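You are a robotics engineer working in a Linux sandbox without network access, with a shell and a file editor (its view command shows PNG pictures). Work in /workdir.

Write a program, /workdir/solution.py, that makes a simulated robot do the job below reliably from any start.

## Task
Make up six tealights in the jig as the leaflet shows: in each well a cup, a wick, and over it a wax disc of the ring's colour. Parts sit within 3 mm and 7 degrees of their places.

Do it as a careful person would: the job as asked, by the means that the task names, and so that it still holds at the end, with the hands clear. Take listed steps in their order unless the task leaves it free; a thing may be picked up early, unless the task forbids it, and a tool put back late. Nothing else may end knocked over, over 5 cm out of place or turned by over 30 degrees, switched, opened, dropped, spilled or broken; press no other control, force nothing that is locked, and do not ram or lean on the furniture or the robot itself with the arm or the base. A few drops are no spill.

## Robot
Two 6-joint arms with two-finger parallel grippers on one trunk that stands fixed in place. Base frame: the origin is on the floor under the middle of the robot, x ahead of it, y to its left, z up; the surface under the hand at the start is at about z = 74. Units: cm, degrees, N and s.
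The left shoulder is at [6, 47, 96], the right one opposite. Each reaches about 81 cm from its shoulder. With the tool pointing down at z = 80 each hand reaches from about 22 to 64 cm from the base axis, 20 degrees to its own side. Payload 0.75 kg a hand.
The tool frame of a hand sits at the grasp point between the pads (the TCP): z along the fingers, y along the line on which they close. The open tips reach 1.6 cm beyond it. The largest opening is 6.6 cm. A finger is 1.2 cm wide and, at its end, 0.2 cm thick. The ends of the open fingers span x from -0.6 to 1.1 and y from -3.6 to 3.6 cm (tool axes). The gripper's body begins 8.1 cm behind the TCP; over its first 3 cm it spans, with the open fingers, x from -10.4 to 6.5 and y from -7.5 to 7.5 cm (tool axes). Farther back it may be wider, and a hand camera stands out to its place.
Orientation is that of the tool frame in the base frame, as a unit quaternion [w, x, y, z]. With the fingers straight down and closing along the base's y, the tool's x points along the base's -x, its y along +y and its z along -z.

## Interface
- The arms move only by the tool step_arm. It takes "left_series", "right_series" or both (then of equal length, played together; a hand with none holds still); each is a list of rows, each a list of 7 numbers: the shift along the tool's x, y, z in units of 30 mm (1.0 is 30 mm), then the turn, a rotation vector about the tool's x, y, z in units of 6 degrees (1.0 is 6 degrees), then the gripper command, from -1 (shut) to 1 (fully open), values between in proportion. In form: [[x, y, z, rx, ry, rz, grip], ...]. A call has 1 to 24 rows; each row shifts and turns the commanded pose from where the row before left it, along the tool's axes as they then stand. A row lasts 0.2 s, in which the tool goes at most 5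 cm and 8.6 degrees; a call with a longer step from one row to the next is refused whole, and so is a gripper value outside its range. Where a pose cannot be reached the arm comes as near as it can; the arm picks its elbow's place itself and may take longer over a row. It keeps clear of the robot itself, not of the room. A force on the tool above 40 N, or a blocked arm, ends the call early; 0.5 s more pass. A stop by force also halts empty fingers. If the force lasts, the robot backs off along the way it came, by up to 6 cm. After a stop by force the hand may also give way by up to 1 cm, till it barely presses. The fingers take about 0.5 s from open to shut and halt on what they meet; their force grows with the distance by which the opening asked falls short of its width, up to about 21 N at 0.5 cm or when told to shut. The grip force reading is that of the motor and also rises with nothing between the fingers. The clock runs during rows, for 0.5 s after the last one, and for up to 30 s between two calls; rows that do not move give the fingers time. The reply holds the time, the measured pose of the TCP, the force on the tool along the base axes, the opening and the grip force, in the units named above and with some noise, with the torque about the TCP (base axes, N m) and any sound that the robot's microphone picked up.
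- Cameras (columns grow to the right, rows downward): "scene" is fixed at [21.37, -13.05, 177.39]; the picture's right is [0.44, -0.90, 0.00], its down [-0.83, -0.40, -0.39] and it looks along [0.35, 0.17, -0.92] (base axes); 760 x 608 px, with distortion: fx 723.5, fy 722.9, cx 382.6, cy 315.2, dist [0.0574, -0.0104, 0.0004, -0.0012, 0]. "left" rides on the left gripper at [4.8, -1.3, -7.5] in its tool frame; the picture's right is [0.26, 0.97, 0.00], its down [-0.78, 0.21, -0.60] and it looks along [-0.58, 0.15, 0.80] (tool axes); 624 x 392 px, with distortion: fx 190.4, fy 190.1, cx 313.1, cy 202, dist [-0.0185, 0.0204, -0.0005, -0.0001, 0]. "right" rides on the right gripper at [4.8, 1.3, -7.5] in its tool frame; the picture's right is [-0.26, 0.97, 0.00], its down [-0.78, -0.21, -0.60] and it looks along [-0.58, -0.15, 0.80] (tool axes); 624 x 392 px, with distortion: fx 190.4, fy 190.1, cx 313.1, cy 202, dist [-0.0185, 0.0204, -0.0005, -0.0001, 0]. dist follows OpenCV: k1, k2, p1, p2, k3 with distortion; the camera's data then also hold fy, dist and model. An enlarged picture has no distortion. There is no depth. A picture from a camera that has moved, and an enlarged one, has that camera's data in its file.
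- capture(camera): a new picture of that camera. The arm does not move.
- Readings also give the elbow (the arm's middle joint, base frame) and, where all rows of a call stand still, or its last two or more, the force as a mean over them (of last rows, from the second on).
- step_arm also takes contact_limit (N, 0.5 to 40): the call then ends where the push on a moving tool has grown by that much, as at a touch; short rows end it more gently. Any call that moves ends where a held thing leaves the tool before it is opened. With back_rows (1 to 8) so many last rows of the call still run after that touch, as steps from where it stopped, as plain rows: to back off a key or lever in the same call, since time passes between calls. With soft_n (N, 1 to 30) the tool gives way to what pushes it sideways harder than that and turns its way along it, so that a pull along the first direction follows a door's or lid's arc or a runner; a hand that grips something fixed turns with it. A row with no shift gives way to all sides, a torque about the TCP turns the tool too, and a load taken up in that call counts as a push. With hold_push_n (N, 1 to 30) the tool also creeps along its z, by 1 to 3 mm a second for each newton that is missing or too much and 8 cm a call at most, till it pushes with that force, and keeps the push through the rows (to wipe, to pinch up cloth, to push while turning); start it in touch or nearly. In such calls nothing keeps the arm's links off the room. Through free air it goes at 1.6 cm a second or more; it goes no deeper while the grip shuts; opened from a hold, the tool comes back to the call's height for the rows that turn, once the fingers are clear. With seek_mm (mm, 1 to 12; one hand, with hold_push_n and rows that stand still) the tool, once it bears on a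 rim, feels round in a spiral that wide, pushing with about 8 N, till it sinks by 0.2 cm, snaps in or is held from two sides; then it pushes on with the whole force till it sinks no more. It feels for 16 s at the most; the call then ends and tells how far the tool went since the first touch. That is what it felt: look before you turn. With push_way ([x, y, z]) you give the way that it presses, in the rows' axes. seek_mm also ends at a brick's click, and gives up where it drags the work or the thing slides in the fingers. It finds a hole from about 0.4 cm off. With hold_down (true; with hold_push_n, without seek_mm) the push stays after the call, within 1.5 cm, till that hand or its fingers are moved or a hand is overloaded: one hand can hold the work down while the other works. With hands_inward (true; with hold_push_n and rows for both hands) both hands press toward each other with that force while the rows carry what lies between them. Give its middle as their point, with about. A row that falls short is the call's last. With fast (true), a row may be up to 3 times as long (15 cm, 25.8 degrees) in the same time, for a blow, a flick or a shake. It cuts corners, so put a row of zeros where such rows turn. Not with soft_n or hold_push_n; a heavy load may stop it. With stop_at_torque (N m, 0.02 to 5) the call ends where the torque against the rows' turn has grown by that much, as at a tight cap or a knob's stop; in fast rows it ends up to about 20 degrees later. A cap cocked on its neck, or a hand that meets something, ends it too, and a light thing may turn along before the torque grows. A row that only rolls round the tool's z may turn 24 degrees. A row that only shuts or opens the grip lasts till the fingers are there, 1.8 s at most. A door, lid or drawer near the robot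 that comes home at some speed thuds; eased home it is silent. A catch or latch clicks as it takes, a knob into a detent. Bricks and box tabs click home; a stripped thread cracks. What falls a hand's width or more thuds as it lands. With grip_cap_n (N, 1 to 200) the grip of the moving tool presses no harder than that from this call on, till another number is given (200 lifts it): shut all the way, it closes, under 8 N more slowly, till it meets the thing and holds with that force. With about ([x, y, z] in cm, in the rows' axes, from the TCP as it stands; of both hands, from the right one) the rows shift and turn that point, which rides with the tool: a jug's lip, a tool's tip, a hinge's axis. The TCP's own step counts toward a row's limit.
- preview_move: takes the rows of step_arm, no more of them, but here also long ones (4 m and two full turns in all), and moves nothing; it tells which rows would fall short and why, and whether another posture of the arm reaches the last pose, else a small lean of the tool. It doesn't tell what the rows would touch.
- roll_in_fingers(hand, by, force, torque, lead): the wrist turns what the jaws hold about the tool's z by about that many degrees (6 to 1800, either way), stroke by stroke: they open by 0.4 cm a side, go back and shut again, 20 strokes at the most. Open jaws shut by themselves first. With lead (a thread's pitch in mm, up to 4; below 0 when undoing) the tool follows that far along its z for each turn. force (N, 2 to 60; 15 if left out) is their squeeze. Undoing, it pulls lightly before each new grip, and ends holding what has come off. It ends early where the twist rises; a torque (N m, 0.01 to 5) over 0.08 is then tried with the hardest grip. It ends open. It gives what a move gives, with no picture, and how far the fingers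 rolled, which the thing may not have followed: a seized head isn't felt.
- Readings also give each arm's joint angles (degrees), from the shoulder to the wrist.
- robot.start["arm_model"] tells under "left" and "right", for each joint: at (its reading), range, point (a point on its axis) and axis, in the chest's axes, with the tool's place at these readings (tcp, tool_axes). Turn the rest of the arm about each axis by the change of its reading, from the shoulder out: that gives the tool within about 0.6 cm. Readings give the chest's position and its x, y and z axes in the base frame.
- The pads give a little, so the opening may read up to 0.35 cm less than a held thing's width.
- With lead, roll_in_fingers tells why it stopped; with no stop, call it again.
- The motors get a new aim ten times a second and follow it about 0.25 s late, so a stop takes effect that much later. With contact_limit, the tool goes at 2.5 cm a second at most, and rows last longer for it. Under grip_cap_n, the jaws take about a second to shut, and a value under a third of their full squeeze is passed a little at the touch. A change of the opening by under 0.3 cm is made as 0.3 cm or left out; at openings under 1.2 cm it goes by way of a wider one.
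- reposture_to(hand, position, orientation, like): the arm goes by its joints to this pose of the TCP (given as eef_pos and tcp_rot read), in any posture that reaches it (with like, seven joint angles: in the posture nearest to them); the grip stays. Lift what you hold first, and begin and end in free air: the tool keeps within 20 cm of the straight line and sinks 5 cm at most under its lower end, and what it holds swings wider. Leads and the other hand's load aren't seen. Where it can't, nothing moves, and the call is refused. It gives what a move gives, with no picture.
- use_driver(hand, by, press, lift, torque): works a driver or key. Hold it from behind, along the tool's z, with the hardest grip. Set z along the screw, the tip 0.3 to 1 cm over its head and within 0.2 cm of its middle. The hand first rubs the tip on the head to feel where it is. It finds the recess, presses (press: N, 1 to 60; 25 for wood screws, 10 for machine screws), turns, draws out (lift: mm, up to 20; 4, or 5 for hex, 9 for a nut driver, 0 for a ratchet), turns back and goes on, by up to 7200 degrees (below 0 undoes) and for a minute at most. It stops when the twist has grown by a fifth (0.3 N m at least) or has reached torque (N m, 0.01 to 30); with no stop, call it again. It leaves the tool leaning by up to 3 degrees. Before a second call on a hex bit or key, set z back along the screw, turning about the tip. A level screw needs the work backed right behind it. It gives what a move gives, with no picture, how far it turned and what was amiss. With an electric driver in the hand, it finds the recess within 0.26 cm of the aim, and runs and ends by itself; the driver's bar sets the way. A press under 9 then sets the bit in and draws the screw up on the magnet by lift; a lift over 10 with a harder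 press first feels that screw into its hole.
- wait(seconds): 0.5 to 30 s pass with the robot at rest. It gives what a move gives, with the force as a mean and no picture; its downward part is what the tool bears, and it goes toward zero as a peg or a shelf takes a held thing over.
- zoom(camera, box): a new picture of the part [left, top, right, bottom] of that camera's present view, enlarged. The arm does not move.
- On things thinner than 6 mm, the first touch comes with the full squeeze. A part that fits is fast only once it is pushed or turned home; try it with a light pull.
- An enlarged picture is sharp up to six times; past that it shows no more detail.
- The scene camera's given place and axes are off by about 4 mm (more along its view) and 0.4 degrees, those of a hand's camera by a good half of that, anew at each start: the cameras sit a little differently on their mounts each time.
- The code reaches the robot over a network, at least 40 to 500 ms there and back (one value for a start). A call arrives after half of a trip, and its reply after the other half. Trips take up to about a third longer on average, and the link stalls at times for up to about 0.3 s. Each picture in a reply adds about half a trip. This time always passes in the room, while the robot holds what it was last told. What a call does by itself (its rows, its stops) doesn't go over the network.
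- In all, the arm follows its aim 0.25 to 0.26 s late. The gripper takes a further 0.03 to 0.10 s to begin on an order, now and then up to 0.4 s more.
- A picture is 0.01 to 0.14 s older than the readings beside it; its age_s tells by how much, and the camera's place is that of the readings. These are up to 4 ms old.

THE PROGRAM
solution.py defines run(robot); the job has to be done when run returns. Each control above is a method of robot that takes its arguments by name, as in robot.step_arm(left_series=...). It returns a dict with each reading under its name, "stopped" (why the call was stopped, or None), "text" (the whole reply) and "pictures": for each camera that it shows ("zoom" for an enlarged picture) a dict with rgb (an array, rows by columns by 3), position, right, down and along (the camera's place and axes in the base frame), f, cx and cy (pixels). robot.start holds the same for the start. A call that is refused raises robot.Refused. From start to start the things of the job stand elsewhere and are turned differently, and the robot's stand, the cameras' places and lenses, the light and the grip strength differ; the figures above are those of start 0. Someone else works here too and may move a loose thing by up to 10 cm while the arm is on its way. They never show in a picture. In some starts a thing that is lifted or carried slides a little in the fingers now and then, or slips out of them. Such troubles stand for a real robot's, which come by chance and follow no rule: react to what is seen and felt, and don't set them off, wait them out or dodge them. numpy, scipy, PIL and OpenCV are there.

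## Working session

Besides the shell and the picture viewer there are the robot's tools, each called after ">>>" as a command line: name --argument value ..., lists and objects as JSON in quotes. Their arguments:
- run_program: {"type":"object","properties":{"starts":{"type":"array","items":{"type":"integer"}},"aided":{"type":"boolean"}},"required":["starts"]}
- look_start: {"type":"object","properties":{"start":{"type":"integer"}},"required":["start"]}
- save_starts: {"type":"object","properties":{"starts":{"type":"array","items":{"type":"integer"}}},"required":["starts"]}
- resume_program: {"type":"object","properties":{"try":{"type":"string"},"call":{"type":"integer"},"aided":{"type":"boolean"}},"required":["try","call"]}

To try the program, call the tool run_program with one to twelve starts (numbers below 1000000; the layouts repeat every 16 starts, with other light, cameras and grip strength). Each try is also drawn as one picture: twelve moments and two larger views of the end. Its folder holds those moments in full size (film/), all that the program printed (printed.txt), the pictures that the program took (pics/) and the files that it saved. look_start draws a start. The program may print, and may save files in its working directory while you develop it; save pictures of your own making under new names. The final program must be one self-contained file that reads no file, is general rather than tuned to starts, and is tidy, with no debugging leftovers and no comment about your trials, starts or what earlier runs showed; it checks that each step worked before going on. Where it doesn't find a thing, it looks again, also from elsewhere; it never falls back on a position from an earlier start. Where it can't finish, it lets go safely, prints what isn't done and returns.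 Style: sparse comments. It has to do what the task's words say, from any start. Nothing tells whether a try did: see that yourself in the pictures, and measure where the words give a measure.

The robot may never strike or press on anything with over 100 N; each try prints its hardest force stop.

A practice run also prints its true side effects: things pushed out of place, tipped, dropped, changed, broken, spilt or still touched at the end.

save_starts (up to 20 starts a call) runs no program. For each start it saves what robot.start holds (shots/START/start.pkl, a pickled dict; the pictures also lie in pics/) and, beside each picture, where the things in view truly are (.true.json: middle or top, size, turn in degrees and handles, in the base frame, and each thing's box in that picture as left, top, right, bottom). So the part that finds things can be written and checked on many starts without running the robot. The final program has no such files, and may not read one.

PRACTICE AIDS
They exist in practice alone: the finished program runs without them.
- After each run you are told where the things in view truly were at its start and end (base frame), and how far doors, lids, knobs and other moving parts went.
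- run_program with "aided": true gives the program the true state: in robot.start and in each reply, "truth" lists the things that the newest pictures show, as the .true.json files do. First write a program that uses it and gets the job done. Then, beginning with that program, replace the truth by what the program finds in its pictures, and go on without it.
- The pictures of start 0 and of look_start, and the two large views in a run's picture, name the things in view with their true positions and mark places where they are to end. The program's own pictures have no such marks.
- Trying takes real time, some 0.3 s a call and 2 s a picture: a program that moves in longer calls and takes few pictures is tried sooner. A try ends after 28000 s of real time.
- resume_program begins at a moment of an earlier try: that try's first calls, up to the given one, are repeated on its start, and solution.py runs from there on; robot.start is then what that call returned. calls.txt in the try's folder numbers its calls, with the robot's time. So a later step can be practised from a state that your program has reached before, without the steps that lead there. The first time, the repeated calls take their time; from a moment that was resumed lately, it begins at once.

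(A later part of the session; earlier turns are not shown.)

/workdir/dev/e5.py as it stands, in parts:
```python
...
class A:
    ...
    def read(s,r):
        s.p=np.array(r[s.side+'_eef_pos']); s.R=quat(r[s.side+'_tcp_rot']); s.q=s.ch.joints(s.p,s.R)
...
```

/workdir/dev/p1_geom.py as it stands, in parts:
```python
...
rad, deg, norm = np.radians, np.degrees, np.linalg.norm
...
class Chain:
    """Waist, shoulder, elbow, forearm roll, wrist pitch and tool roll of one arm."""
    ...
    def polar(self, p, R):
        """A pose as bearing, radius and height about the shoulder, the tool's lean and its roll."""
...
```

View /tmp/a.png

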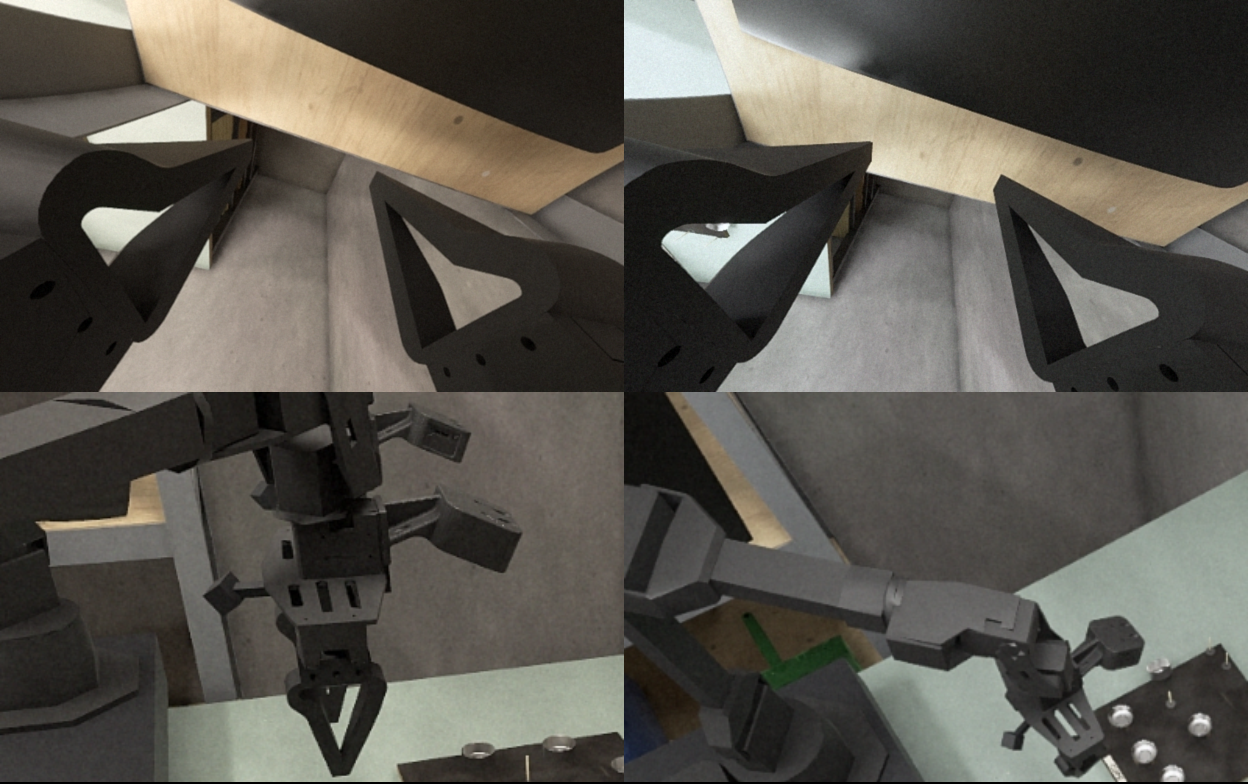

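```bash
cd /workdir && ls -la . dev runs && cat dev/p1_geom.py
```

```text
.:
total 40
drwxr-xr-x  7 agent agent 4096 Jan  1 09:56 .
drwxr-xr-x 22 root  root  4096 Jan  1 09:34 ..
drwxr-xr-x  2 agent agent 4096 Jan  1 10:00 dev
drwxr-xr-x  2 agent agent 4096 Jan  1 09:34 pics
drwxr-xr-x 15 agent agent 4096 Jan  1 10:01 runs
drwxr-xr-x 18 agent agent 4096 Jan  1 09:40 shots
-rw-r--r--  1 agent agent 7199 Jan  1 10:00 solution.py
drwxr-xr-x  3 agent agent 4096 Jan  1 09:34 start0

dev:
total 48
drwxr-xr-x 2 agent agent 4096 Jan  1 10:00 .
drwxr-xr-x 7 agent agent 4096 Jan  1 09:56 ..
-rw-r--r-- 1 agent agent 1125 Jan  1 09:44 e1.py
-rw-r--r-- 1 agent agent  985 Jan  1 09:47 e2.py
-rw-r--r-- 1 agent agent 2163 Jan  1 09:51 e3.py
-rw-r--r-- 1 agent agent 1350 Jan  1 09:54 e4.py
-rw-r--r-- 1 agent agent 2669 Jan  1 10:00 e5.py
-rw-r--r-- 1 agent agent 2178 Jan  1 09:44 kin.py
-rw-r--r-- 1 agent agent 4530 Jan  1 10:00 p1_geom.py
-rw-r--r-- 1 agent agent 1369 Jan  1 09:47 plot.py
-rw-r--r-- 1 agent agent 1070 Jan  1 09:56 vis0.py

runs:
total 60
drwxr-xr-x 15 agent agent 4096 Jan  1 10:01 .
drwxr-xr-x  7 agent agent 4096 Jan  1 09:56 ..
drwxr-xr-x  4 agent agent 4096 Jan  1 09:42 002_start0
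drwxr-xr-x  4 agent agent 4096 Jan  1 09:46 003_start0
drwxr-xr-x  4 agent agent 4096 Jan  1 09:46 003_start1
drwxr-xr-x  4 agent agent 4096 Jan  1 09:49 004_start0
drwxr-xr-x  4 agent agent 4096 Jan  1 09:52 005_start0
drwxr-xr-x  4 agent agent 4096 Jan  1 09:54 006_start0
drwxr-xr-x  4 agent agent 4096 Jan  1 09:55 007_start0
drwxr-xr-x  4 agent agent 4096 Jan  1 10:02 008_start11
drwxr-xr-x  4 agent agent 4096 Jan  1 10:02 008_start13
drwxr-xr-x  4 agent agent 4096 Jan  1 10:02 008_start2
drwxr-xr-x  4 agent agent 4096 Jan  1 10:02 008_start3
drwxr-xr-x  4 agent agent 4096 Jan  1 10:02 008_start7
drwxr-xr-x  4 agent agent 4096 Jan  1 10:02 008_start9
"""Make up six tealights in the jig: cups, then wicks, then wax discs. Lengths are in cm."""
from dataclasses import dataclass

import cv2
import numpy as np
from scipy.spatial.transform import Rotation

UP = np.array([0.0, 0.0, 1.0])
TOOL_DOWN = np.diag([-1.0, 1.0, -1.0])
rad, deg, norm = np.radians, np.degrees, np.linalg.norm


# ---------------------------------------------------------------- geometry

def unit(v):
    v = np.asarray(v, float)
    return v / np.maximum(norm(v, axis=-1, keepdims=True), 1e-9)


def dot(a, b):
    return (a * b).sum(-1)


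def turn(v):
    v = np.asarray(v, float)
    return Rotation.from_rotvec(v.reshape(-1, 3)).as_matrix().reshape(v.shape + (3,))


def about(axis, angle):
    return turn(np.asarray(angle, float)[..., None] * np.eye(3)[axis])


def rotvec(R):
    return Rotation.from_matrix(R).as_rotvec()


def angle_between(a, b):
    return deg(np.arccos(np.clip(dot(unit(a), unit(b)), -1, 1)))


def wrap(a):
    return (a + np.pi) % (2 * np.pi) - np.pi


def heading(a):
    a = np.asarray(a, float)
    return np.stack([np.cos(a), np.sin(a), 0 * a], -1)


def swing(a, b):
    """The shortest rotation that takes direction a to direction b."""
    return turn(unit(np.cross(a, b)) * rad(angle_between(a, b))[..., None])


def basis(n):
    u = unit(np.cross(n, [0.6, 0.48, 0.64]))
    return u, np.cross(n, u)


class Chain:
    """Waist, shoulder, elbow, forearm roll, wrist pitch and tool roll of one arm."""

    def __init__(self, model, chest):
        point = np.array(model['point']) + chest
        self.shoulder = point[1]
        self.upper = norm(point[3] - point[1])
        self.fore = norm(point[5] - point[3])
        self.hand = norm(np.array(model['tcp']) + chest - point[5])
        rise = np.arcsin((point[3, 2] - point[1, 2]) / self.upper)
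        self.lowest = rise + rad(model['at'][1] - model['range'][1][1])

    def links(self, q):
        waist = about(2, q[..., 0])
        elbow = self.shoulder + self.upper * (waist @ about(1, -q[..., 1]))[..., 0]
        fore = waist @ about(1, -q[..., 1] - q[..., 2])
        wrist = elbow + self.fore * fore[..., 0]
        rolled = fore @ about(0, q[..., 3])
        R = rolled @ about(1, q[..., 4] + np.pi / 2) @ about(2, q[..., 5])
        axes = [waist[..., 2], -waist[..., 1], -waist[..., 1], fore[..., 0], rolled[..., 1], R[..., 2]]
        return elbow, wrist, wrist + self.hand * R[..., 2], R, axes

    def pose(self, q):
        return self.links(q)[2:4]

    def jacobian(self, q, point):
        elbow, wrist, _, _, axes = self.links(q)
        pivots = np.array([self.shoulder, self.shoulder, elbow, wrist, wrist, wrist])
        return np.hstack([np.cross(axes, point - pivots), axes]).T

    def joints(self, p, R):
        w = p - self.hand * R[..., 2] - self.shoulder
        a, b = self.upper, self.fore
        span = np.minimum(norm(w, axis=-1), a + b - 1e-6)
        q0 = np.arctan2(w[..., 1], w[..., 0])
        q1 = np.arcsin(w[..., 2] / norm(w, axis=-1)) + np.arccos(
            np.clip((a * a + span ** 2 - b * b) / (2 * a * span), -1, 1))
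        q2 = -np.arccos(np.clip((span ** 2 - a * a - b * b) / (2 * a * b), -1, 1))
        M = np.swapaxes(about(2, q0) @ about(1, -q1 - q2), -1, -2) @ R
        q3 = np.arctan2(M[..., 1, 2], -M[..., 2, 2])
        q4 = np.arccos(np.clip(M[..., 0, 2], -1, 1))
        q5 = np.arctan2(M[..., 0, 1], -M[..., 0, 0])
        return np.stack([q0, q1, q2, q3, q4, q5], -1)

    def margin(self, q):
        """Degrees left before a joint limit, full stretch or the wrist's singularity."""
        d = deg(q)
        return np.min([d[..., 1] - deg(self.lowest), (-d[..., 2] - 14) / 2, (d[..., 2] + 160) / 2,
                       (85 - abs(d[..., 3])) / 2, (d[..., 4] - 12) / 2, 124 - d[..., 4],
                       172 - abs(d[..., 5])], axis=0)

    def polar(self, p, R):
        """A pose as bearing, radius and height about the shoulder, the tool's lean and its roll."""
        d = p - self.shoulder
        bearing = np.arctan2(d[1], d[0])
        local = about(2, -bearing) @ R
        lean = swing(-UP, local[:, 2])
        rest = TOOL_DOWN @ lean.T @ local
        return np.r_[bearing, np.hypot(d[0], d[1]), p[2], rotvec(lean)[:2], np.arctan2(rest[1, 0], rest[0, 0])]

    def cartesian(self, c):
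        p = self.shoulder * [1, 1, 0] + c[..., 1:2] * heading(c[..., 0]) + c[..., 2:3] * UP
        lean = turn(np.concatenate([c[..., 3:5], 0 * c[..., :1]], -1))
        return p, about(2, c[..., 0]) @ lean @ TOOL_DOWN @ about(2, c[..., 5])
```

```bash
cd /workdir && cat dev/e5.py && cat dev/vis0.py && cat /tmp/an3.py && cat /tmp/an4.py
```

```text
import pickle
def quat(q):
    return Rotation.from_quat([q[1], q[2], q[3], q[0]]).as_matrix()
class A:
    def __init__(s,robot,side,log):
        s.robot,s.side,s.log=robot,side,log
        s.ch=Chain(robot.start['arm_model'][side],np.array([0,0,96.]))
        s.read(robot.start); s.cp,s.cR=s.p,s.R; s.g=1; s.cq=s.q.copy()
    def read(s,r):
        s.p=np.array(r[s.side+'_eef_pos']); s.R=quat(r[s.side+'_tcp_rot']); s.q=s.ch.joints(s.p,s.R)
    def send(s,Q,tag):
        rows=[]; q0=s.q.copy()
        for q in Q:
            p,R=s.ch.pose(q)
            rows.append([*map(float,s.cR.T@(p-s.cp)/3),*map(float,deg(rotvec(s.cR.T@R))/6),s.g]); s.cp,s.cR=p,R
        for i in range(0,len(rows),24): r=s.robot.step_arm(**{s.side+'_series':rows[i:i+24]})
        s.read(r); s.cq=Q[-1].copy()
        s.log.append((s.side,tag,q0,s.cq.copy(),s.q.copy(),s.p.copy(),r['t'],r['stopped']))
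    def go(s,c,tag,step=3.0):
        c0=s.ch.polar(s.cp,s.cR); c=np.array(c,float)
        p,R=s.ch.cartesian(np.linspace(c0,c,20))
        L=norm(np.diff(p,axis=0),axis=1).sum(); T=sum(deg(norm(rotvec(a.T@b))) for a,b in zip(R,R[1:]))
        n=int(max(L/step,T/7))+1
        s.send(s.ch.joints(*s.ch.cartesian(np.linspace(c0,c,n+1)[1:])),tag)
def box(cam,lo,hi):
    P=np.array([[x,y,z] for x in(lo[0],hi[0]) for y in(lo[1],hi[1]) for z in (74,78)])
    X=(P-cam['position'])@np.array([cam['right'],cam['down'],cam['along']]).T
    uv=X[:,:2]/X[:,2:]; r2=(uv**2).sum(1)[:,None]; k=cam['dist']
    uv=uv*(1+k[0]*r2+k[1]*r2*r2)*cam['f']+[cam['cx'],cam['cy']]
    return [float(v) for v in np.r_[np.clip(uv.min(0),0,[750,598]),np.clip(uv.max(0),10,[760,608])]]
def run(robot):
    log=[]; pics=[]
    arms=[A(robot,'left',log),A(robot,'right',log)]
    for a,sg in zip(arms,(-1,1)): a.go([sg*rad(68),27,97,0,0,0],'park')
    cam=robot.start['pictures']['scene']
    pics.append(robot.capture(camera='scene')['pictures']['scene'])
    pics.append(robot.zoom(camera='scene',box=box(cam,(30,-50),(80,55)))['pictures']['zoom'])
    for y in (-44,-20,4,28):
        for x in (38,55):
            pics.append(robot.zoom(camera='scene',box=box(cam,(x,y),(x+17,y+24)))['pictures']['zoom'])
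    rs=np.random.RandomState(1)
    for a,sg in zip(arms,(-1,1)):
        for k in range(10):
            r=rs.uniform(40,68)
            a.go([sg*rad(rs.uniform(45,60)),r,rs.uniform(84,92),0,-rad(max(0,r-54)*2.8),rad(rs.uniform(-20,20))],'rand')
        c=np.array([sg*rad(57),55,82,0,0,0])
        for k in range(8):
            a.go(c+[0,0,2.5,0,0,0],'up'); a.go(c+[0,0.05*(k>3)*(k-3),0,0,0,0],'rep',0.7)
        a.go([sg*rad(68),27,97,0,0,0],'park')
    pickle.dump((log,pics),open('log.pkl','wb'))
import numpy as np, cv2
from kin import *
class Cam:
    def __init__(s,d):
        s.rgb=d['rgb']; s.p=np.array(d['position'],float)
        s.R=Rot.from_matrix(np.array([d['right'],d['down'],d['along']]).T).as_matrix()
        s.f=d['f']; s.c=np.array([d['cx'],d['cy']])
    def proj(s,P,p=None,R=None):
        p=s.p if p is None else p; R=s.R if R is None else R
        X=(P-p)@R
        return X[...,:2]/X[...,2:]*s.f+s.c
def wells(c,yaw):
    a=np.radians(yaw); u=np.array([np.cos(a),np.sin(a),0]); v=np.array([-u[1],u[0],0])
    return np.array([np.r_[c[:2],76.2]+6.6*i*u+3.3*j*v for i in(-1,0,1) for j in(-1,1)])
def edges(img,uv,n,rng,sign):
    t=np.arange(-rng-2,rng+2.01,0.5)
    M=(uv[:,None]+t[None,:,None]*n[:,None]).astype(np.float32)
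    pr=cv2.remap(img,M[...,0],M[...,1],cv2.INTER_LINEAR,borderMode=cv2.BORDER_REPLICATE)
    g=(pr[:,4:]-pr[:,:-4])*sign[:,None]; t=t[2:-2]
    k=np.clip(np.argmax(g,1),1,len(t)-2); i=np.arange(len(k))
    a,b,c=g[i,k-1],g[i,k],g[i,k+1]
    d=t[k]+0.25*(a-c)/np.minimum(a-2*b+c,-1e-6)
    return np.clip(d,-rng,rng),b
import sys; sys.path.insert(0,'dev')
from vis0 import *
from plot import *
from scipy.optimize import least_squares
np.set_printoptions(precision=2,suppress=True,linewidth=200)
log,am=pickle.load(open('runs/005_start0/log.pkl','rb'))
W=wells([51.5,10.4],149)
th=np.linspace(0,2*np.pi,60,endpoint=False); E=np.c_[np.cos(th),np.sin(th),0*th]
def fit(cam,p,R,radii,free=False,rngs=(25,12,6,3,2)):
    img=cv2.GaussianBlur(cam.rgb[...,:2].max(2).astype(np.float32),(0,0),0.7)
    radii=np.array(radii)
    pts=lambda r:(W[:,None,None]+r[None,:,None,None]*E).reshape(-1,3)
    sign=np.broadcast_to(np.array([1,-1])[None,:,None],(6,2,60)).ravel()
    T=np.broadcast_to(np.c_[-E[:,1],E[:,0],E[:,2]],(6,2,60,3)).reshape(-1,3); N=np.broadcast_to(E,(6,2,60,3)).reshape(-1,3)
    for rng in rngs:
        P=pts(radii); uv=cam.proj(P,p,R); t=cam.proj(P+.01*T,p,R)-uv; t/=np.linalg.norm(t,axis=1)[:,None]; n=np.c_[t[:,1],-t[:,0]]
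        n*=np.sign(((cam.proj(P+.01*N,p,R)-uv)*n).sum(1))[:,None]
        d,s=edges(img,uv,n,rng,sign); ok=(s>25)&(uv>2).all(1)&(uv<np.array(img.shape[::-1])-2).all(1)
        tg=uv+d[:,None]*n
        f=lambda x:((cam.proj(pts(radii+(x[6:] if free and rng<7 else 0)),p+x[:3],rotv(x[3:6])@R)-tg)*n).sum(1)[ok]
        r=least_squares(f,np.zeros(8),loss='cauchy',f_scale=rng/6); x=r.x
        p=p+x[:3]; R=rotv(x[3:6])@R; radii=radii+x[6:]
    return p,R,radii,np.median(np.abs(r.fun)),ok.sum()
OBS=[]
cam=Cam(log[30][1]); p,R,rad,e,n=fit(cam,cam.p,cam.R,[2.2,2.7],True,(30,20,10,5,3,2)); print(p-cam.p,np.degrees(logr(R@cam.R.T)),rad.round(3).tolist(),e,n)
dp=np.zeros(3);dR=np.eye(3)
for i in range(19):
    tag,d,r,pc,Rc=log[i]; cam=Cam(d); best=None
    tcp=np.array(r['left_eef_pos']); Rt=quat(r['left_tcp_rot'])
    for k in range(12):
        rs=np.random.RandomState(k); p0=cam.p+dp+(k>0)*rs.randn(3)*0.4; R0=rotv((k>0)*rs.randn(3)*.03)@dR@cam.R
        o=fit(cam,p0,R0,rad,True,(14,10,6,3,2))
        if best is None or o[4]/(o[3]+.3)>best[4]/(best[3]+.3): best=o
        if best[3]<0.15 and best[4]>400: break
    p,R,rr,e,n=best; dp=p-cam.p; dR=R@cam.R.T
    tt=p+dR@(tcp-cam.p)
    print(i,'q',np.array(r['left_joint angles'])[J6],'dcam',dp,'dtcp',tt-tcp,'rot(tool)',np.degrees(Rt.T@logr(dR)),'r',rr,'%.2f'%e,n)
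    OBS.append((r,cam.p,cam.R,p,R)) 
pickle.dump((OBS,am),open('/tmp/obs.pkl','wb'))
import sys; sys.path.insert(0,'dev')
from vis0 import *
from scipy.optimize import least_squares
np.set_printoptions(precision=2,suppress=True,linewidth=200)
OBS,am=pickle.load(open('/tmp/obs.pkl','rb'))
ch=Chain(am['left'],np.array([0,0,96.]))
D=[]
for r,cp,cR,p,R in OBS:
    tcp=np.array(r['left_eef_pos']); Rt=quat(r['left_tcp_rot']); q=ch.ik(tcp,Rt,np.radians(r['left_joint angles'])[J6])[0]
    J=ch.fk(q,True)[2]
    D.append((tcp,Rt,J,cp,cR,p,R))
def res(x,mode):
    out=[]
    for tcp,Rt,J,cp,cR,p,R in D:
        dq=x[:6].copy()
        if mode>=1:
            w=tcp-Rt[:,2]*13
            Jw=J[:3]+np.cross(J[3:].T,w-tcp).T
            dq=dq-x[12:18]*Jw[2]/30
        t=J@dq
        if mode>=2: t=t+x[18:24]
        dR=rotv(t[3:])
        pp=tcp+t[:3]+dR@(cp+Rt@x[6:9]-tcp); RR=dR@rotv(Rt@x[9:12])@cR
        out+=[*((pp-p)*10),*(np.degrees(logr(RR@R.T))*5)]
    return np.r_[out,x[:6]*3,x[6:9]*1.5,x[9:12]*60,x[12:18]*3,x[18:21]*.3,x[21:24]*3]
for mode in range(3):
    r=least_squares(res,np.zeros(24),args=(mode,)); x=r.x
    e=r.fun[:6*len(D)].reshape(-1,6)
    print(mode,'off',np.degrees(x[:6]),'cam',x[6:9],np.degrees(x[9:12]),'sag',np.degrees(x[12:18]),'base',x[18:21],np.degrees(x[21:24]),'\n rms mm',e[:,:3].std(0),'deg',e[:,3:].std(0)/5)
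```

View /workdir/start0/pics/000_scene.png

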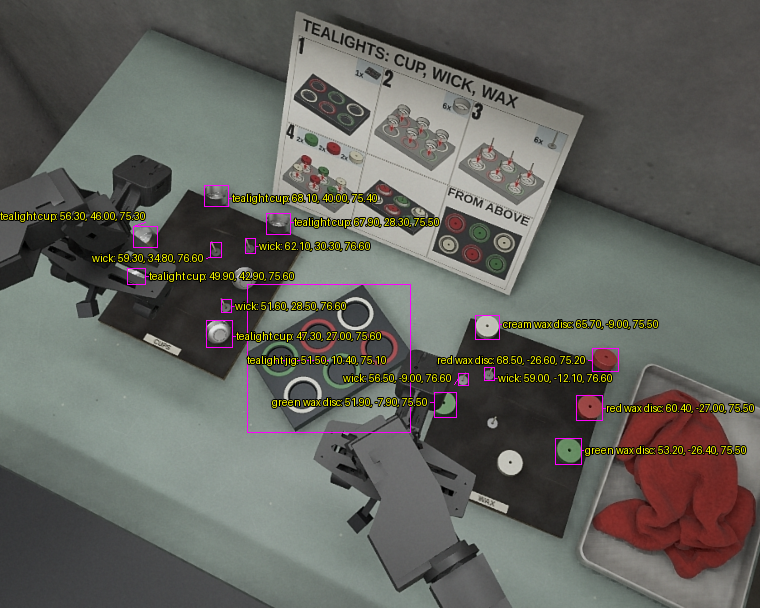

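```bash
cd /workdir && cat dev/plot.py | head -40 && ls runs/005_start0 runs/005_start0/pics | head -30 && cat runs/005_start0/pics/$(ls runs/005_start0/pics | grep json | sed -n 5p) && python3 -c "
import pickle,cv2,numpy as np
log,am=pickle.load(open('runs/005_start0/log.pkl','rb'))
ims=[cv2.resize(log[i][1]['rgb'],(520,327)) for i in (19,21,22,24,27,28)]
cv2.imwrite('/tmp/a.png',np.vstack([np.hstack(ims[:3]),np.hstack(ims[3:])])[...,::-1])
for i in (19,21,22,24,27,28): print({k:v for k,v in log[i][1].items() if k!='rgb'})
"; cat shots/0/pics/*scene*.true.json | head -c 900
```

```text
import numpy as np, cv2
COL=[(200,60,0),(0,0,220),(0,150,0),(150,0,150),(0,150,200),(80,80,80)]
def panel(series,title='',w=500,h=300,lines=True):
    im=np.full((h,w,3),255,np.uint8)
    X=np.concatenate([np.asarray(s[0],float) for s in series]);Y=np.concatenate([np.asarray(s[1],float) for s in series])
    x0,x1,y0,y1=X.min(),X.max()+1e-9,Y.min(),Y.max()+1e-9
    f=lambda x,y:(int(45+(x-x0)/(x1-x0)*(w-55)),int(h-20-(y-y0)/(y1-y0)*(h-40)))
    for v in np.linspace(y0,y1,5):
        cv2.line(im,f(x0,v),f(x1,v),(225,225,225)); cv2.putText(im,'%.2f'%v,(0,f(x0,v)[1]+4),0,0.38,(0,0,0))
    for v in np.linspace(x0,x1,5):
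        cv2.line(im,f(v,y0),f(v,y1),(225,225,225)); cv2.putText(im,'%.2f'%v,(f(v,y0)[0]-25,h-5),0,0.38,(0,0,0))
    for k,s in enumerate(series):
        P=[f(x,y) for x,y in zip(s[0],s[1])]
        for i,p in enumerate(P):
            cv2.circle(im,p,2,COL[k%6],-1)
            if i and lines: cv2.line(im,P[i-1],p,COL[k%6],1,cv2.LINE_AA)
    cv2.putText(im,title,(50,13),0,0.45,(0,0,0))
    return im
def grid(ims,n,path=None):
    h=max(i.shape[0] for i in ims);w=max(i.shape[1] for i in ims)
    ims=[cv2.copyMakeBorder(i,0,h-i.shape[0],0,w-i.shape[1],0) for i in ims]
    while len(ims)%n: ims.append(np.zeros_like(ims[0]))
    g=np.vstack([np.hstack(ims[i:i+n]) for i in range(0,len(ims),n)])
    if path: cv2.imwrite(path,g)
    return g
runs/005_start0:
calls.txt
film
film.png
log.pkl
pics
printed.txt
solution.py

runs/005_start0/pics:
000_left.json
000_left.png
000_right.json
000_right.png
000_scene.json
000_scene.png
004_zoom.json
004_zoom.png
006_zoom.json
006_zoom.png
008_zoom.json
008_zoom.png
010_zoom.json
010_zoom.png
013_zoom.json
013_zoom.png
015_zoom.json
015_zoom.png
017_zoom.json
017_zoom.png
{"position": [43.28, 16.36, 93.67], "right": [0.4226, 0.9061, -0.021], "down": [0.6823, -0.3027, 0.6656], "along": [0.5966, -0.2956, -0.7461], "f": 234.2, "cx": 312.9, "cy": 247.2, "age_s": 0.036}{'position': array([42.52, 27.75, 90.92]), 'right': array([0.1937, 0.9811, 0.0022]), 'down': array([ 0.7965, -0.1586,  0.5834]), 'along': array([ 0.5727, -0.1112, -0.8122]), 'f': 375.5, 'cx': 314.0, 'cy': 205.9, 'age_s': 0.034}
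{'position': array([42.65, 27.67, 88.06]), 'right': array([ 0.1937,  0.9811, -0.0049]), 'down': array([ 0.7815, -0.1513,  0.6053]), 'along': array([ 0.5931, -0.121 , -0.796 ]), 'f': 750.6, 'cx': 312.2, 'cy': 324.7, 'age_s': 0.029}
{'position': array([46.59, 29.29, 88.88]), 'right': array([ 0.1953,  0.9807, -0.0065]), 'down': array([ 0.7874, -0.1528,  0.5972]), 'along': array([ 0.5847, -0.1217, -0.8021]), 'f': 375.5, 'cx': 314.0, 'cy': 205.9, 'age_s': 0.041}
{'position': array([31.53, 22.  , 90.85]), 'right': array([0.4218, 0.9067, 0.0079]), 'down': array([ 0.7347, -0.3469,  0.583 ]), 'along': array([ 0.5312, -0.2401, -0.8125]), 'f': 459.7, 'cx': 312.1, 'cy': 247.3, 'age_s': 0.041}
{'position': array([31.46, 22.02, 90.92]), 'right': array([0.4248, 0.9053, 0.0047]), 'down': array([ 0.7332, -0.3471,  0.5847]), 'along': array([ 0.531 , -0.2449, -0.8112]), 'f': 459.7, 'cx': 312.1, 'cy': 247.3, 'age_s': 0.043}
{'position': array([31.46, 22.04, 90.92]), 'right': array([0.4256, 0.9049, 0.006 ]), 'down': array([ 0.7317, -0.348 ,  0.5861]), 'along': array([ 0.5325, -0.245 , -0.8102]), 'f': 459.7, 'cx': 312.1, 'cy': 247.3, 'age_s': 0.023}
{"time_s": 0.0, "things": [{"name": "tealight jig", "centre": [51.5, 10.4, 75.1], "size": [20.4, 13.8, 2.2], "yaw": 149.0, "tilt": 0, "foot_top_z": [74.0, 76.2], "box": [247, 284, 410, 432]}, {"name": "tealight cup", "centre": [49.9, 42.9, 75.6], "size": [3.7, 3.7, 1.5], "yaw": -16.0, "tilt": 0, "foot_top_z": [74.9, 76.4], "box": [127, 268, 145, 284]}, {"name": "wick", "centre": [51.6, 28.5, 76.6], "size": [1.5, 1.5, 3.4], "yaw": 142.0, "tilt": 0, "foot_top_z": [74.9, 78.3], "box": [221, 299, 231, 312]}, {"name": "cream wax disc", "centre": [65.7, -9.0, 75.5], "size": [3.3, 3.3, 1.2], "yaw": -43.0, "tilt": 0, "foot_top_z": [74.9, 76.1], "box": [475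, 315, 499, 339]}, {"name": "tealight cup", "centre": [68.1, 40.0, 75.4], "size": [3.7, 3.7, 1.5], "yaw": 56.0, "tilt": 25, "foot_top_z": [73.7, 77.2], "box": [204, 185, 228, 206]}, {"name": "wick", "centre": [59.3, 34.8, 76.6], "size": [1.5, 1
```

View /tmp/a.png

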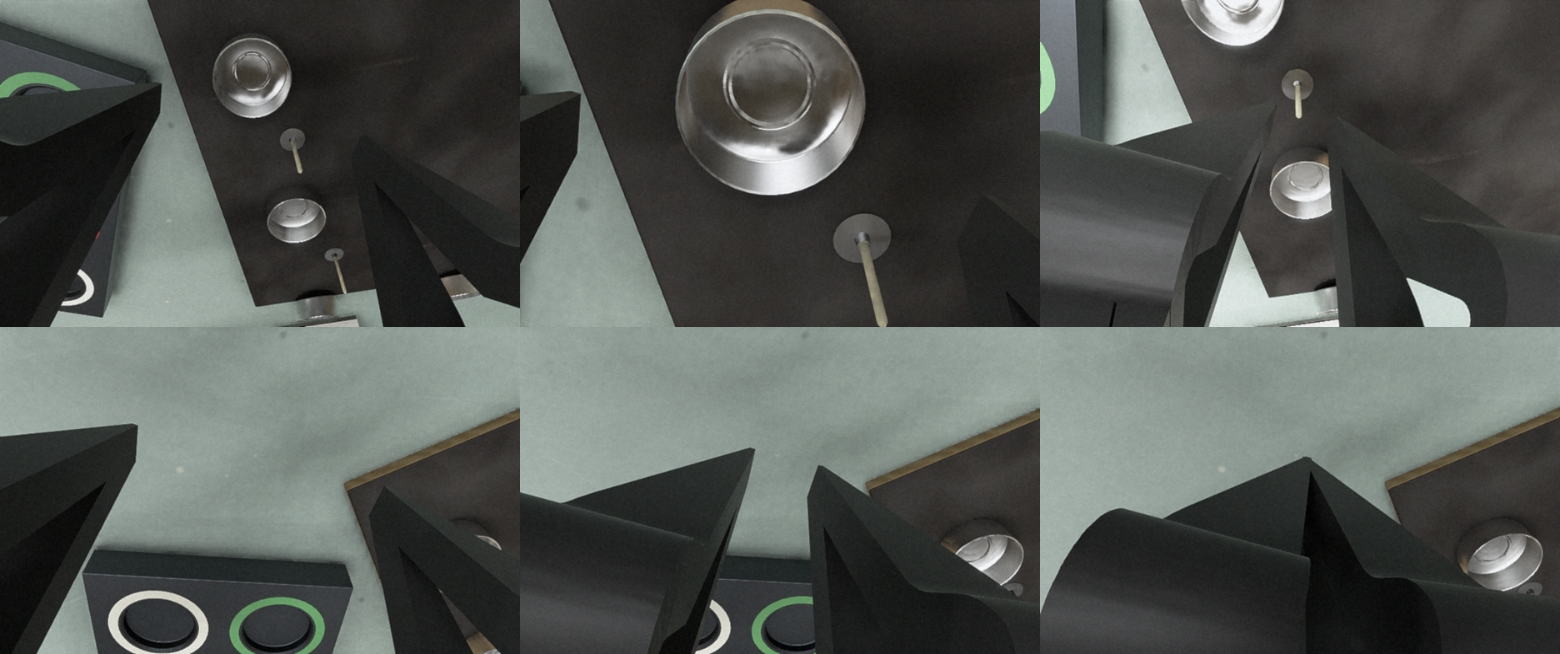

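```bash
cd /workdir && python3 -c "
import pickle,cv2,numpy as np
import sys; sys.path.insert(0,'dev')
exec(open('dev/p1_geom.py').read())
log,am=pickle.load(open('runs/005_start0/log.pkl','rb'))
ims=[]
for i in (24,25,26,27):
    tag,d,r,_,_=log[i]
    q=r['left_tcp_rot']; R=Rotation.from_quat([*q[1:],q[0]]).as_matrix(); p=np.array(r['left_eef_pos']); w=r['left_width']
    C=np.array([d['right'],d['down'],d['along']]).T
    im=np.ascontiguousarray((255*(d['rgb']/255.)**0.55).astype(np.uint8)[...,::-1]); im=cv2.resize(im,None,fx=1.25,fy=1.25)
    def pr(P):
        X=(p+np.array(P)@R.T-d['position'])@C; return tuple(np.round(((X[:2]/X[2]*d['f']+[d['cx'],d['cy']])+.5)*1.25-.5).astype(int).tolist())
    for s in (-1,1):
        y=s*w/2
        for a,b in (([-.6,y,1.6],[.6,y,1.6]),([.6,y,1.6],[1.1,y,0]),([1.1,y,0],[2.3,y,-4]),([-.6,y,1.6],[-.6,y,-4]),([.6,y+s*.2,1.6],[2.3,y+s*1.6,-4])):
            cv2.line(im,pr(a),pr(b),(0,0,255),1,cv2.LINE_AA)
    ims.append(im); print(w,R.T@(d['position']-p))
cv2.imwrite('/tmp/a.png',np.vstack([np.hstack(ims[:2]),np.hstack(ims[2:])]))
"
```

```text
6.61 [ 4.73244203 -1.2758375  -7.49860861]
5.0 [ 4.75493069 -1.28314151 -7.5186556 ]
3.6 [ 4.74075378 -1.27151891 -7.53800327]
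1.71 [ 4.76477249 -1.29625913 -7.50953763]
```

View /tmp/a.png

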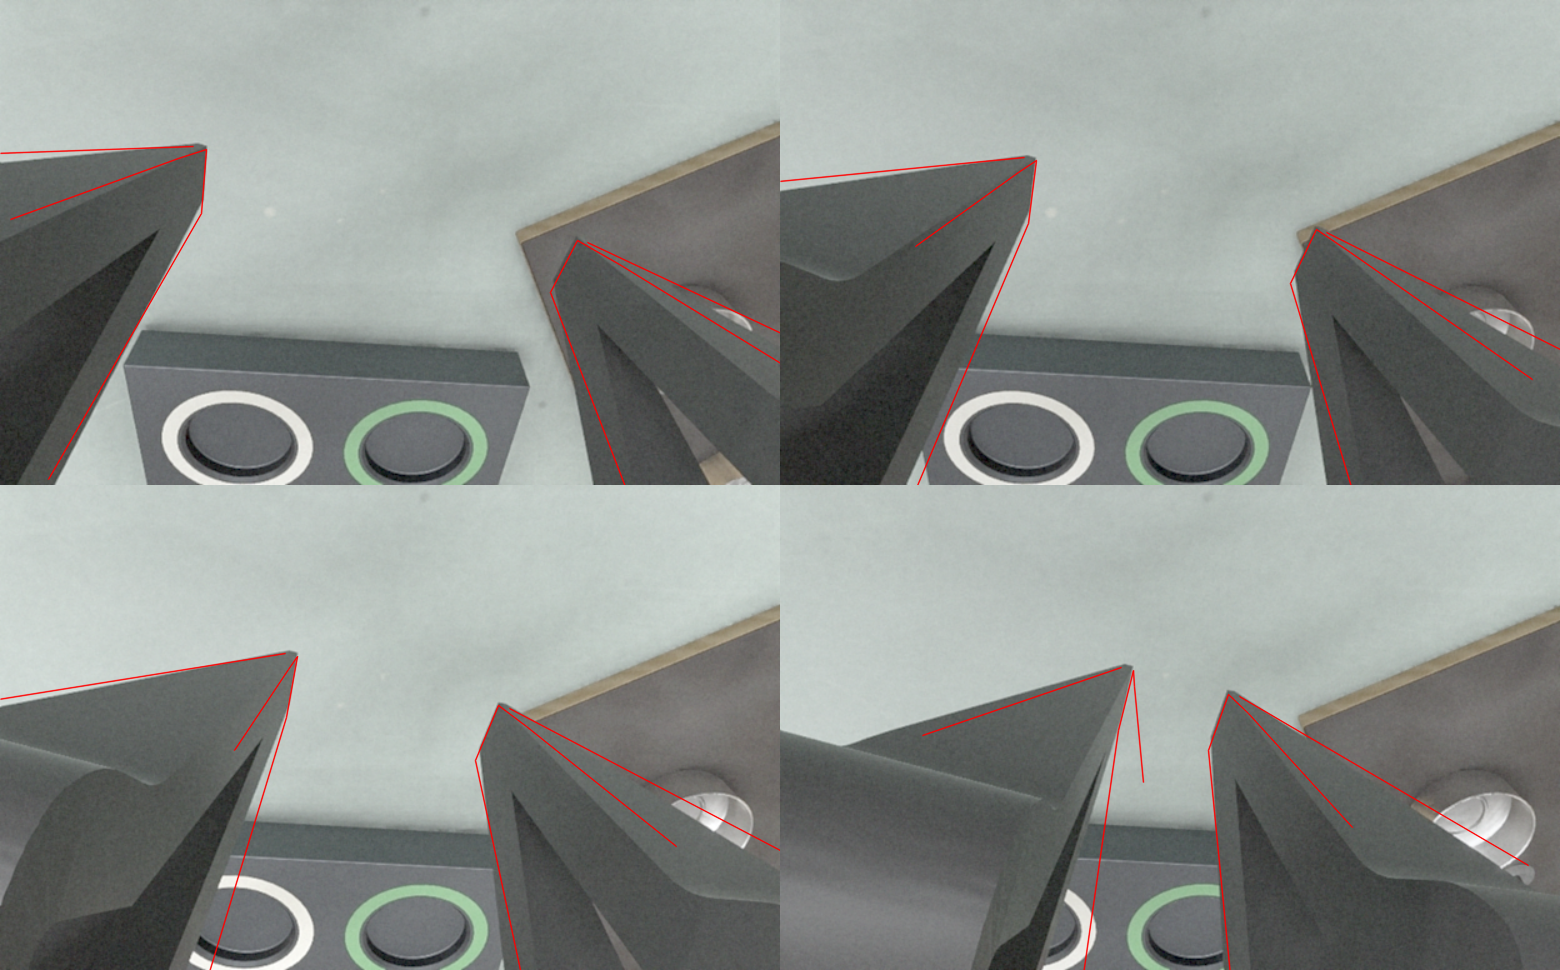

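```bash
cd /workdir && python3 -c "
import pickle,cv2,numpy as np
np.set_printoptions(precision=1,suppress=True)
exec(open('dev/p1_geom.py').read())
ims=[]
for s in range(16):
    st=pickle.load(open(f'shots/{s}/start.pkl','rb'))
    o=[]
    for side in ('left','right'):
        ch=Chain(st['arm_model'][side],np.array([0,0,96.])); q=st[side+'_tcp_rot']; R=Rotation.from_quat([*q[1:],q[0]]).as_matrix()
        c=ch.polar(np.array(st[side+'_eef_pos']),R); o.append(np.r_[deg(c[0]),c[1:3],deg(c[5])])
    print(s,*o, st['pictures']['scene']['position'])
    if s in (9,10):
        ims.append(np.hstack([cv2.resize(st['pictures']['scene']['rgb'],(490,392)),st['pictures']['left']['rgb']]))
cv2.imwrite('/tmp/a.png',np.vstack(ims)[...,::-1])
"; ls runs/008_start9/film; cat runs/008_start9/calls.txt | head -5
```

```text
0 [-28.6  38.9 101.3 -28.5] [53.7 47.7 99.  53.4] [ 21.4 -13.1 177.4]
1 [-32.1  39.8 104.5 -32. ] [ 61.4  46.7 107.1  61.4] [ 20.6 -17.1 175.5]
2 [-41.5  41.3 101.3 -41.3] [ 51.9  44.1 103.7  51.9] [ 29.4 -77.8 135.2]
3 [-51.   42.  103.2 -51. ] [ 51.5  43.  105.1  51.4] [ 29.8 -23.9 180.5]
4 [-39.5  37.4  99.1 -39.5] [ 52.5  45.3 104.9  52.5] [ 22.  -23.  177.8]
5 [-29.6  39.2  99.6 -29.6] [ 61.9  48.2 105.7  61.9] [ 22.2 -20.5 178.4]
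6 [-42.   42.3 101.8 -41.9] [-38.4  36.4 104.7 -38.4] [ 18.5 -33.1 188.6]
7 [-50.6  40.6 104.4 -50.6] [ 51.3  42.3 105.4  51. ] [ 24.4 -18.6 174.8]
8 [-22.1  36.1 102.6 -22. ] [ 62.6  49.6 104.8  62.6] [ 30.1 -15.8 178.3]
9 [ 63.6  36.4 106.2  63.4] [ 51.8  43.8 103.9  51.7] [  5.9  -0.3 232.5]
10 [ 68.   36.  103.   67.9] [ 53.7  48.  103.   53.5] [ 20.5   5.3 199.8]
11 [-40.5  39.4 104.6 -40.3] [-33.3  36.4 106.  -33.3] [  3.8 -75.1 162.4]
12 [-27.3  36.2 101.  -27.2] [56.  52.2 98.1 55.8] [ 21.6 -13.3 180. ]
13 [-40.2  38.8  99.5 -40.1] [ 55.7  51.7 101.8  55.5] [ 28.2 -22.3 176.2]
14 [-25.9  37.8 106.7 -25.9] [ 53.9  48.3 102.2  53.9] [ 18.6 -60.7 146.4]
15 [-30.5  33.7 105.2 -30.5] [63.3 51.  95.7 63.1] [ 29.4  15.6 179.9]
00_0s.png
01_5s.png
02_11s.png
03_18s.png
04_29s.png
05_35s.png
06_47s.png
07_53s.png
08_64s.png
09_69s.png
10_82s.png
11_82s.png
1 1.4 s step_arm
2 2.5 s step_arm
3 5.2 s step_arm
4 5.3 s capture
5 5.4 s zoom
```

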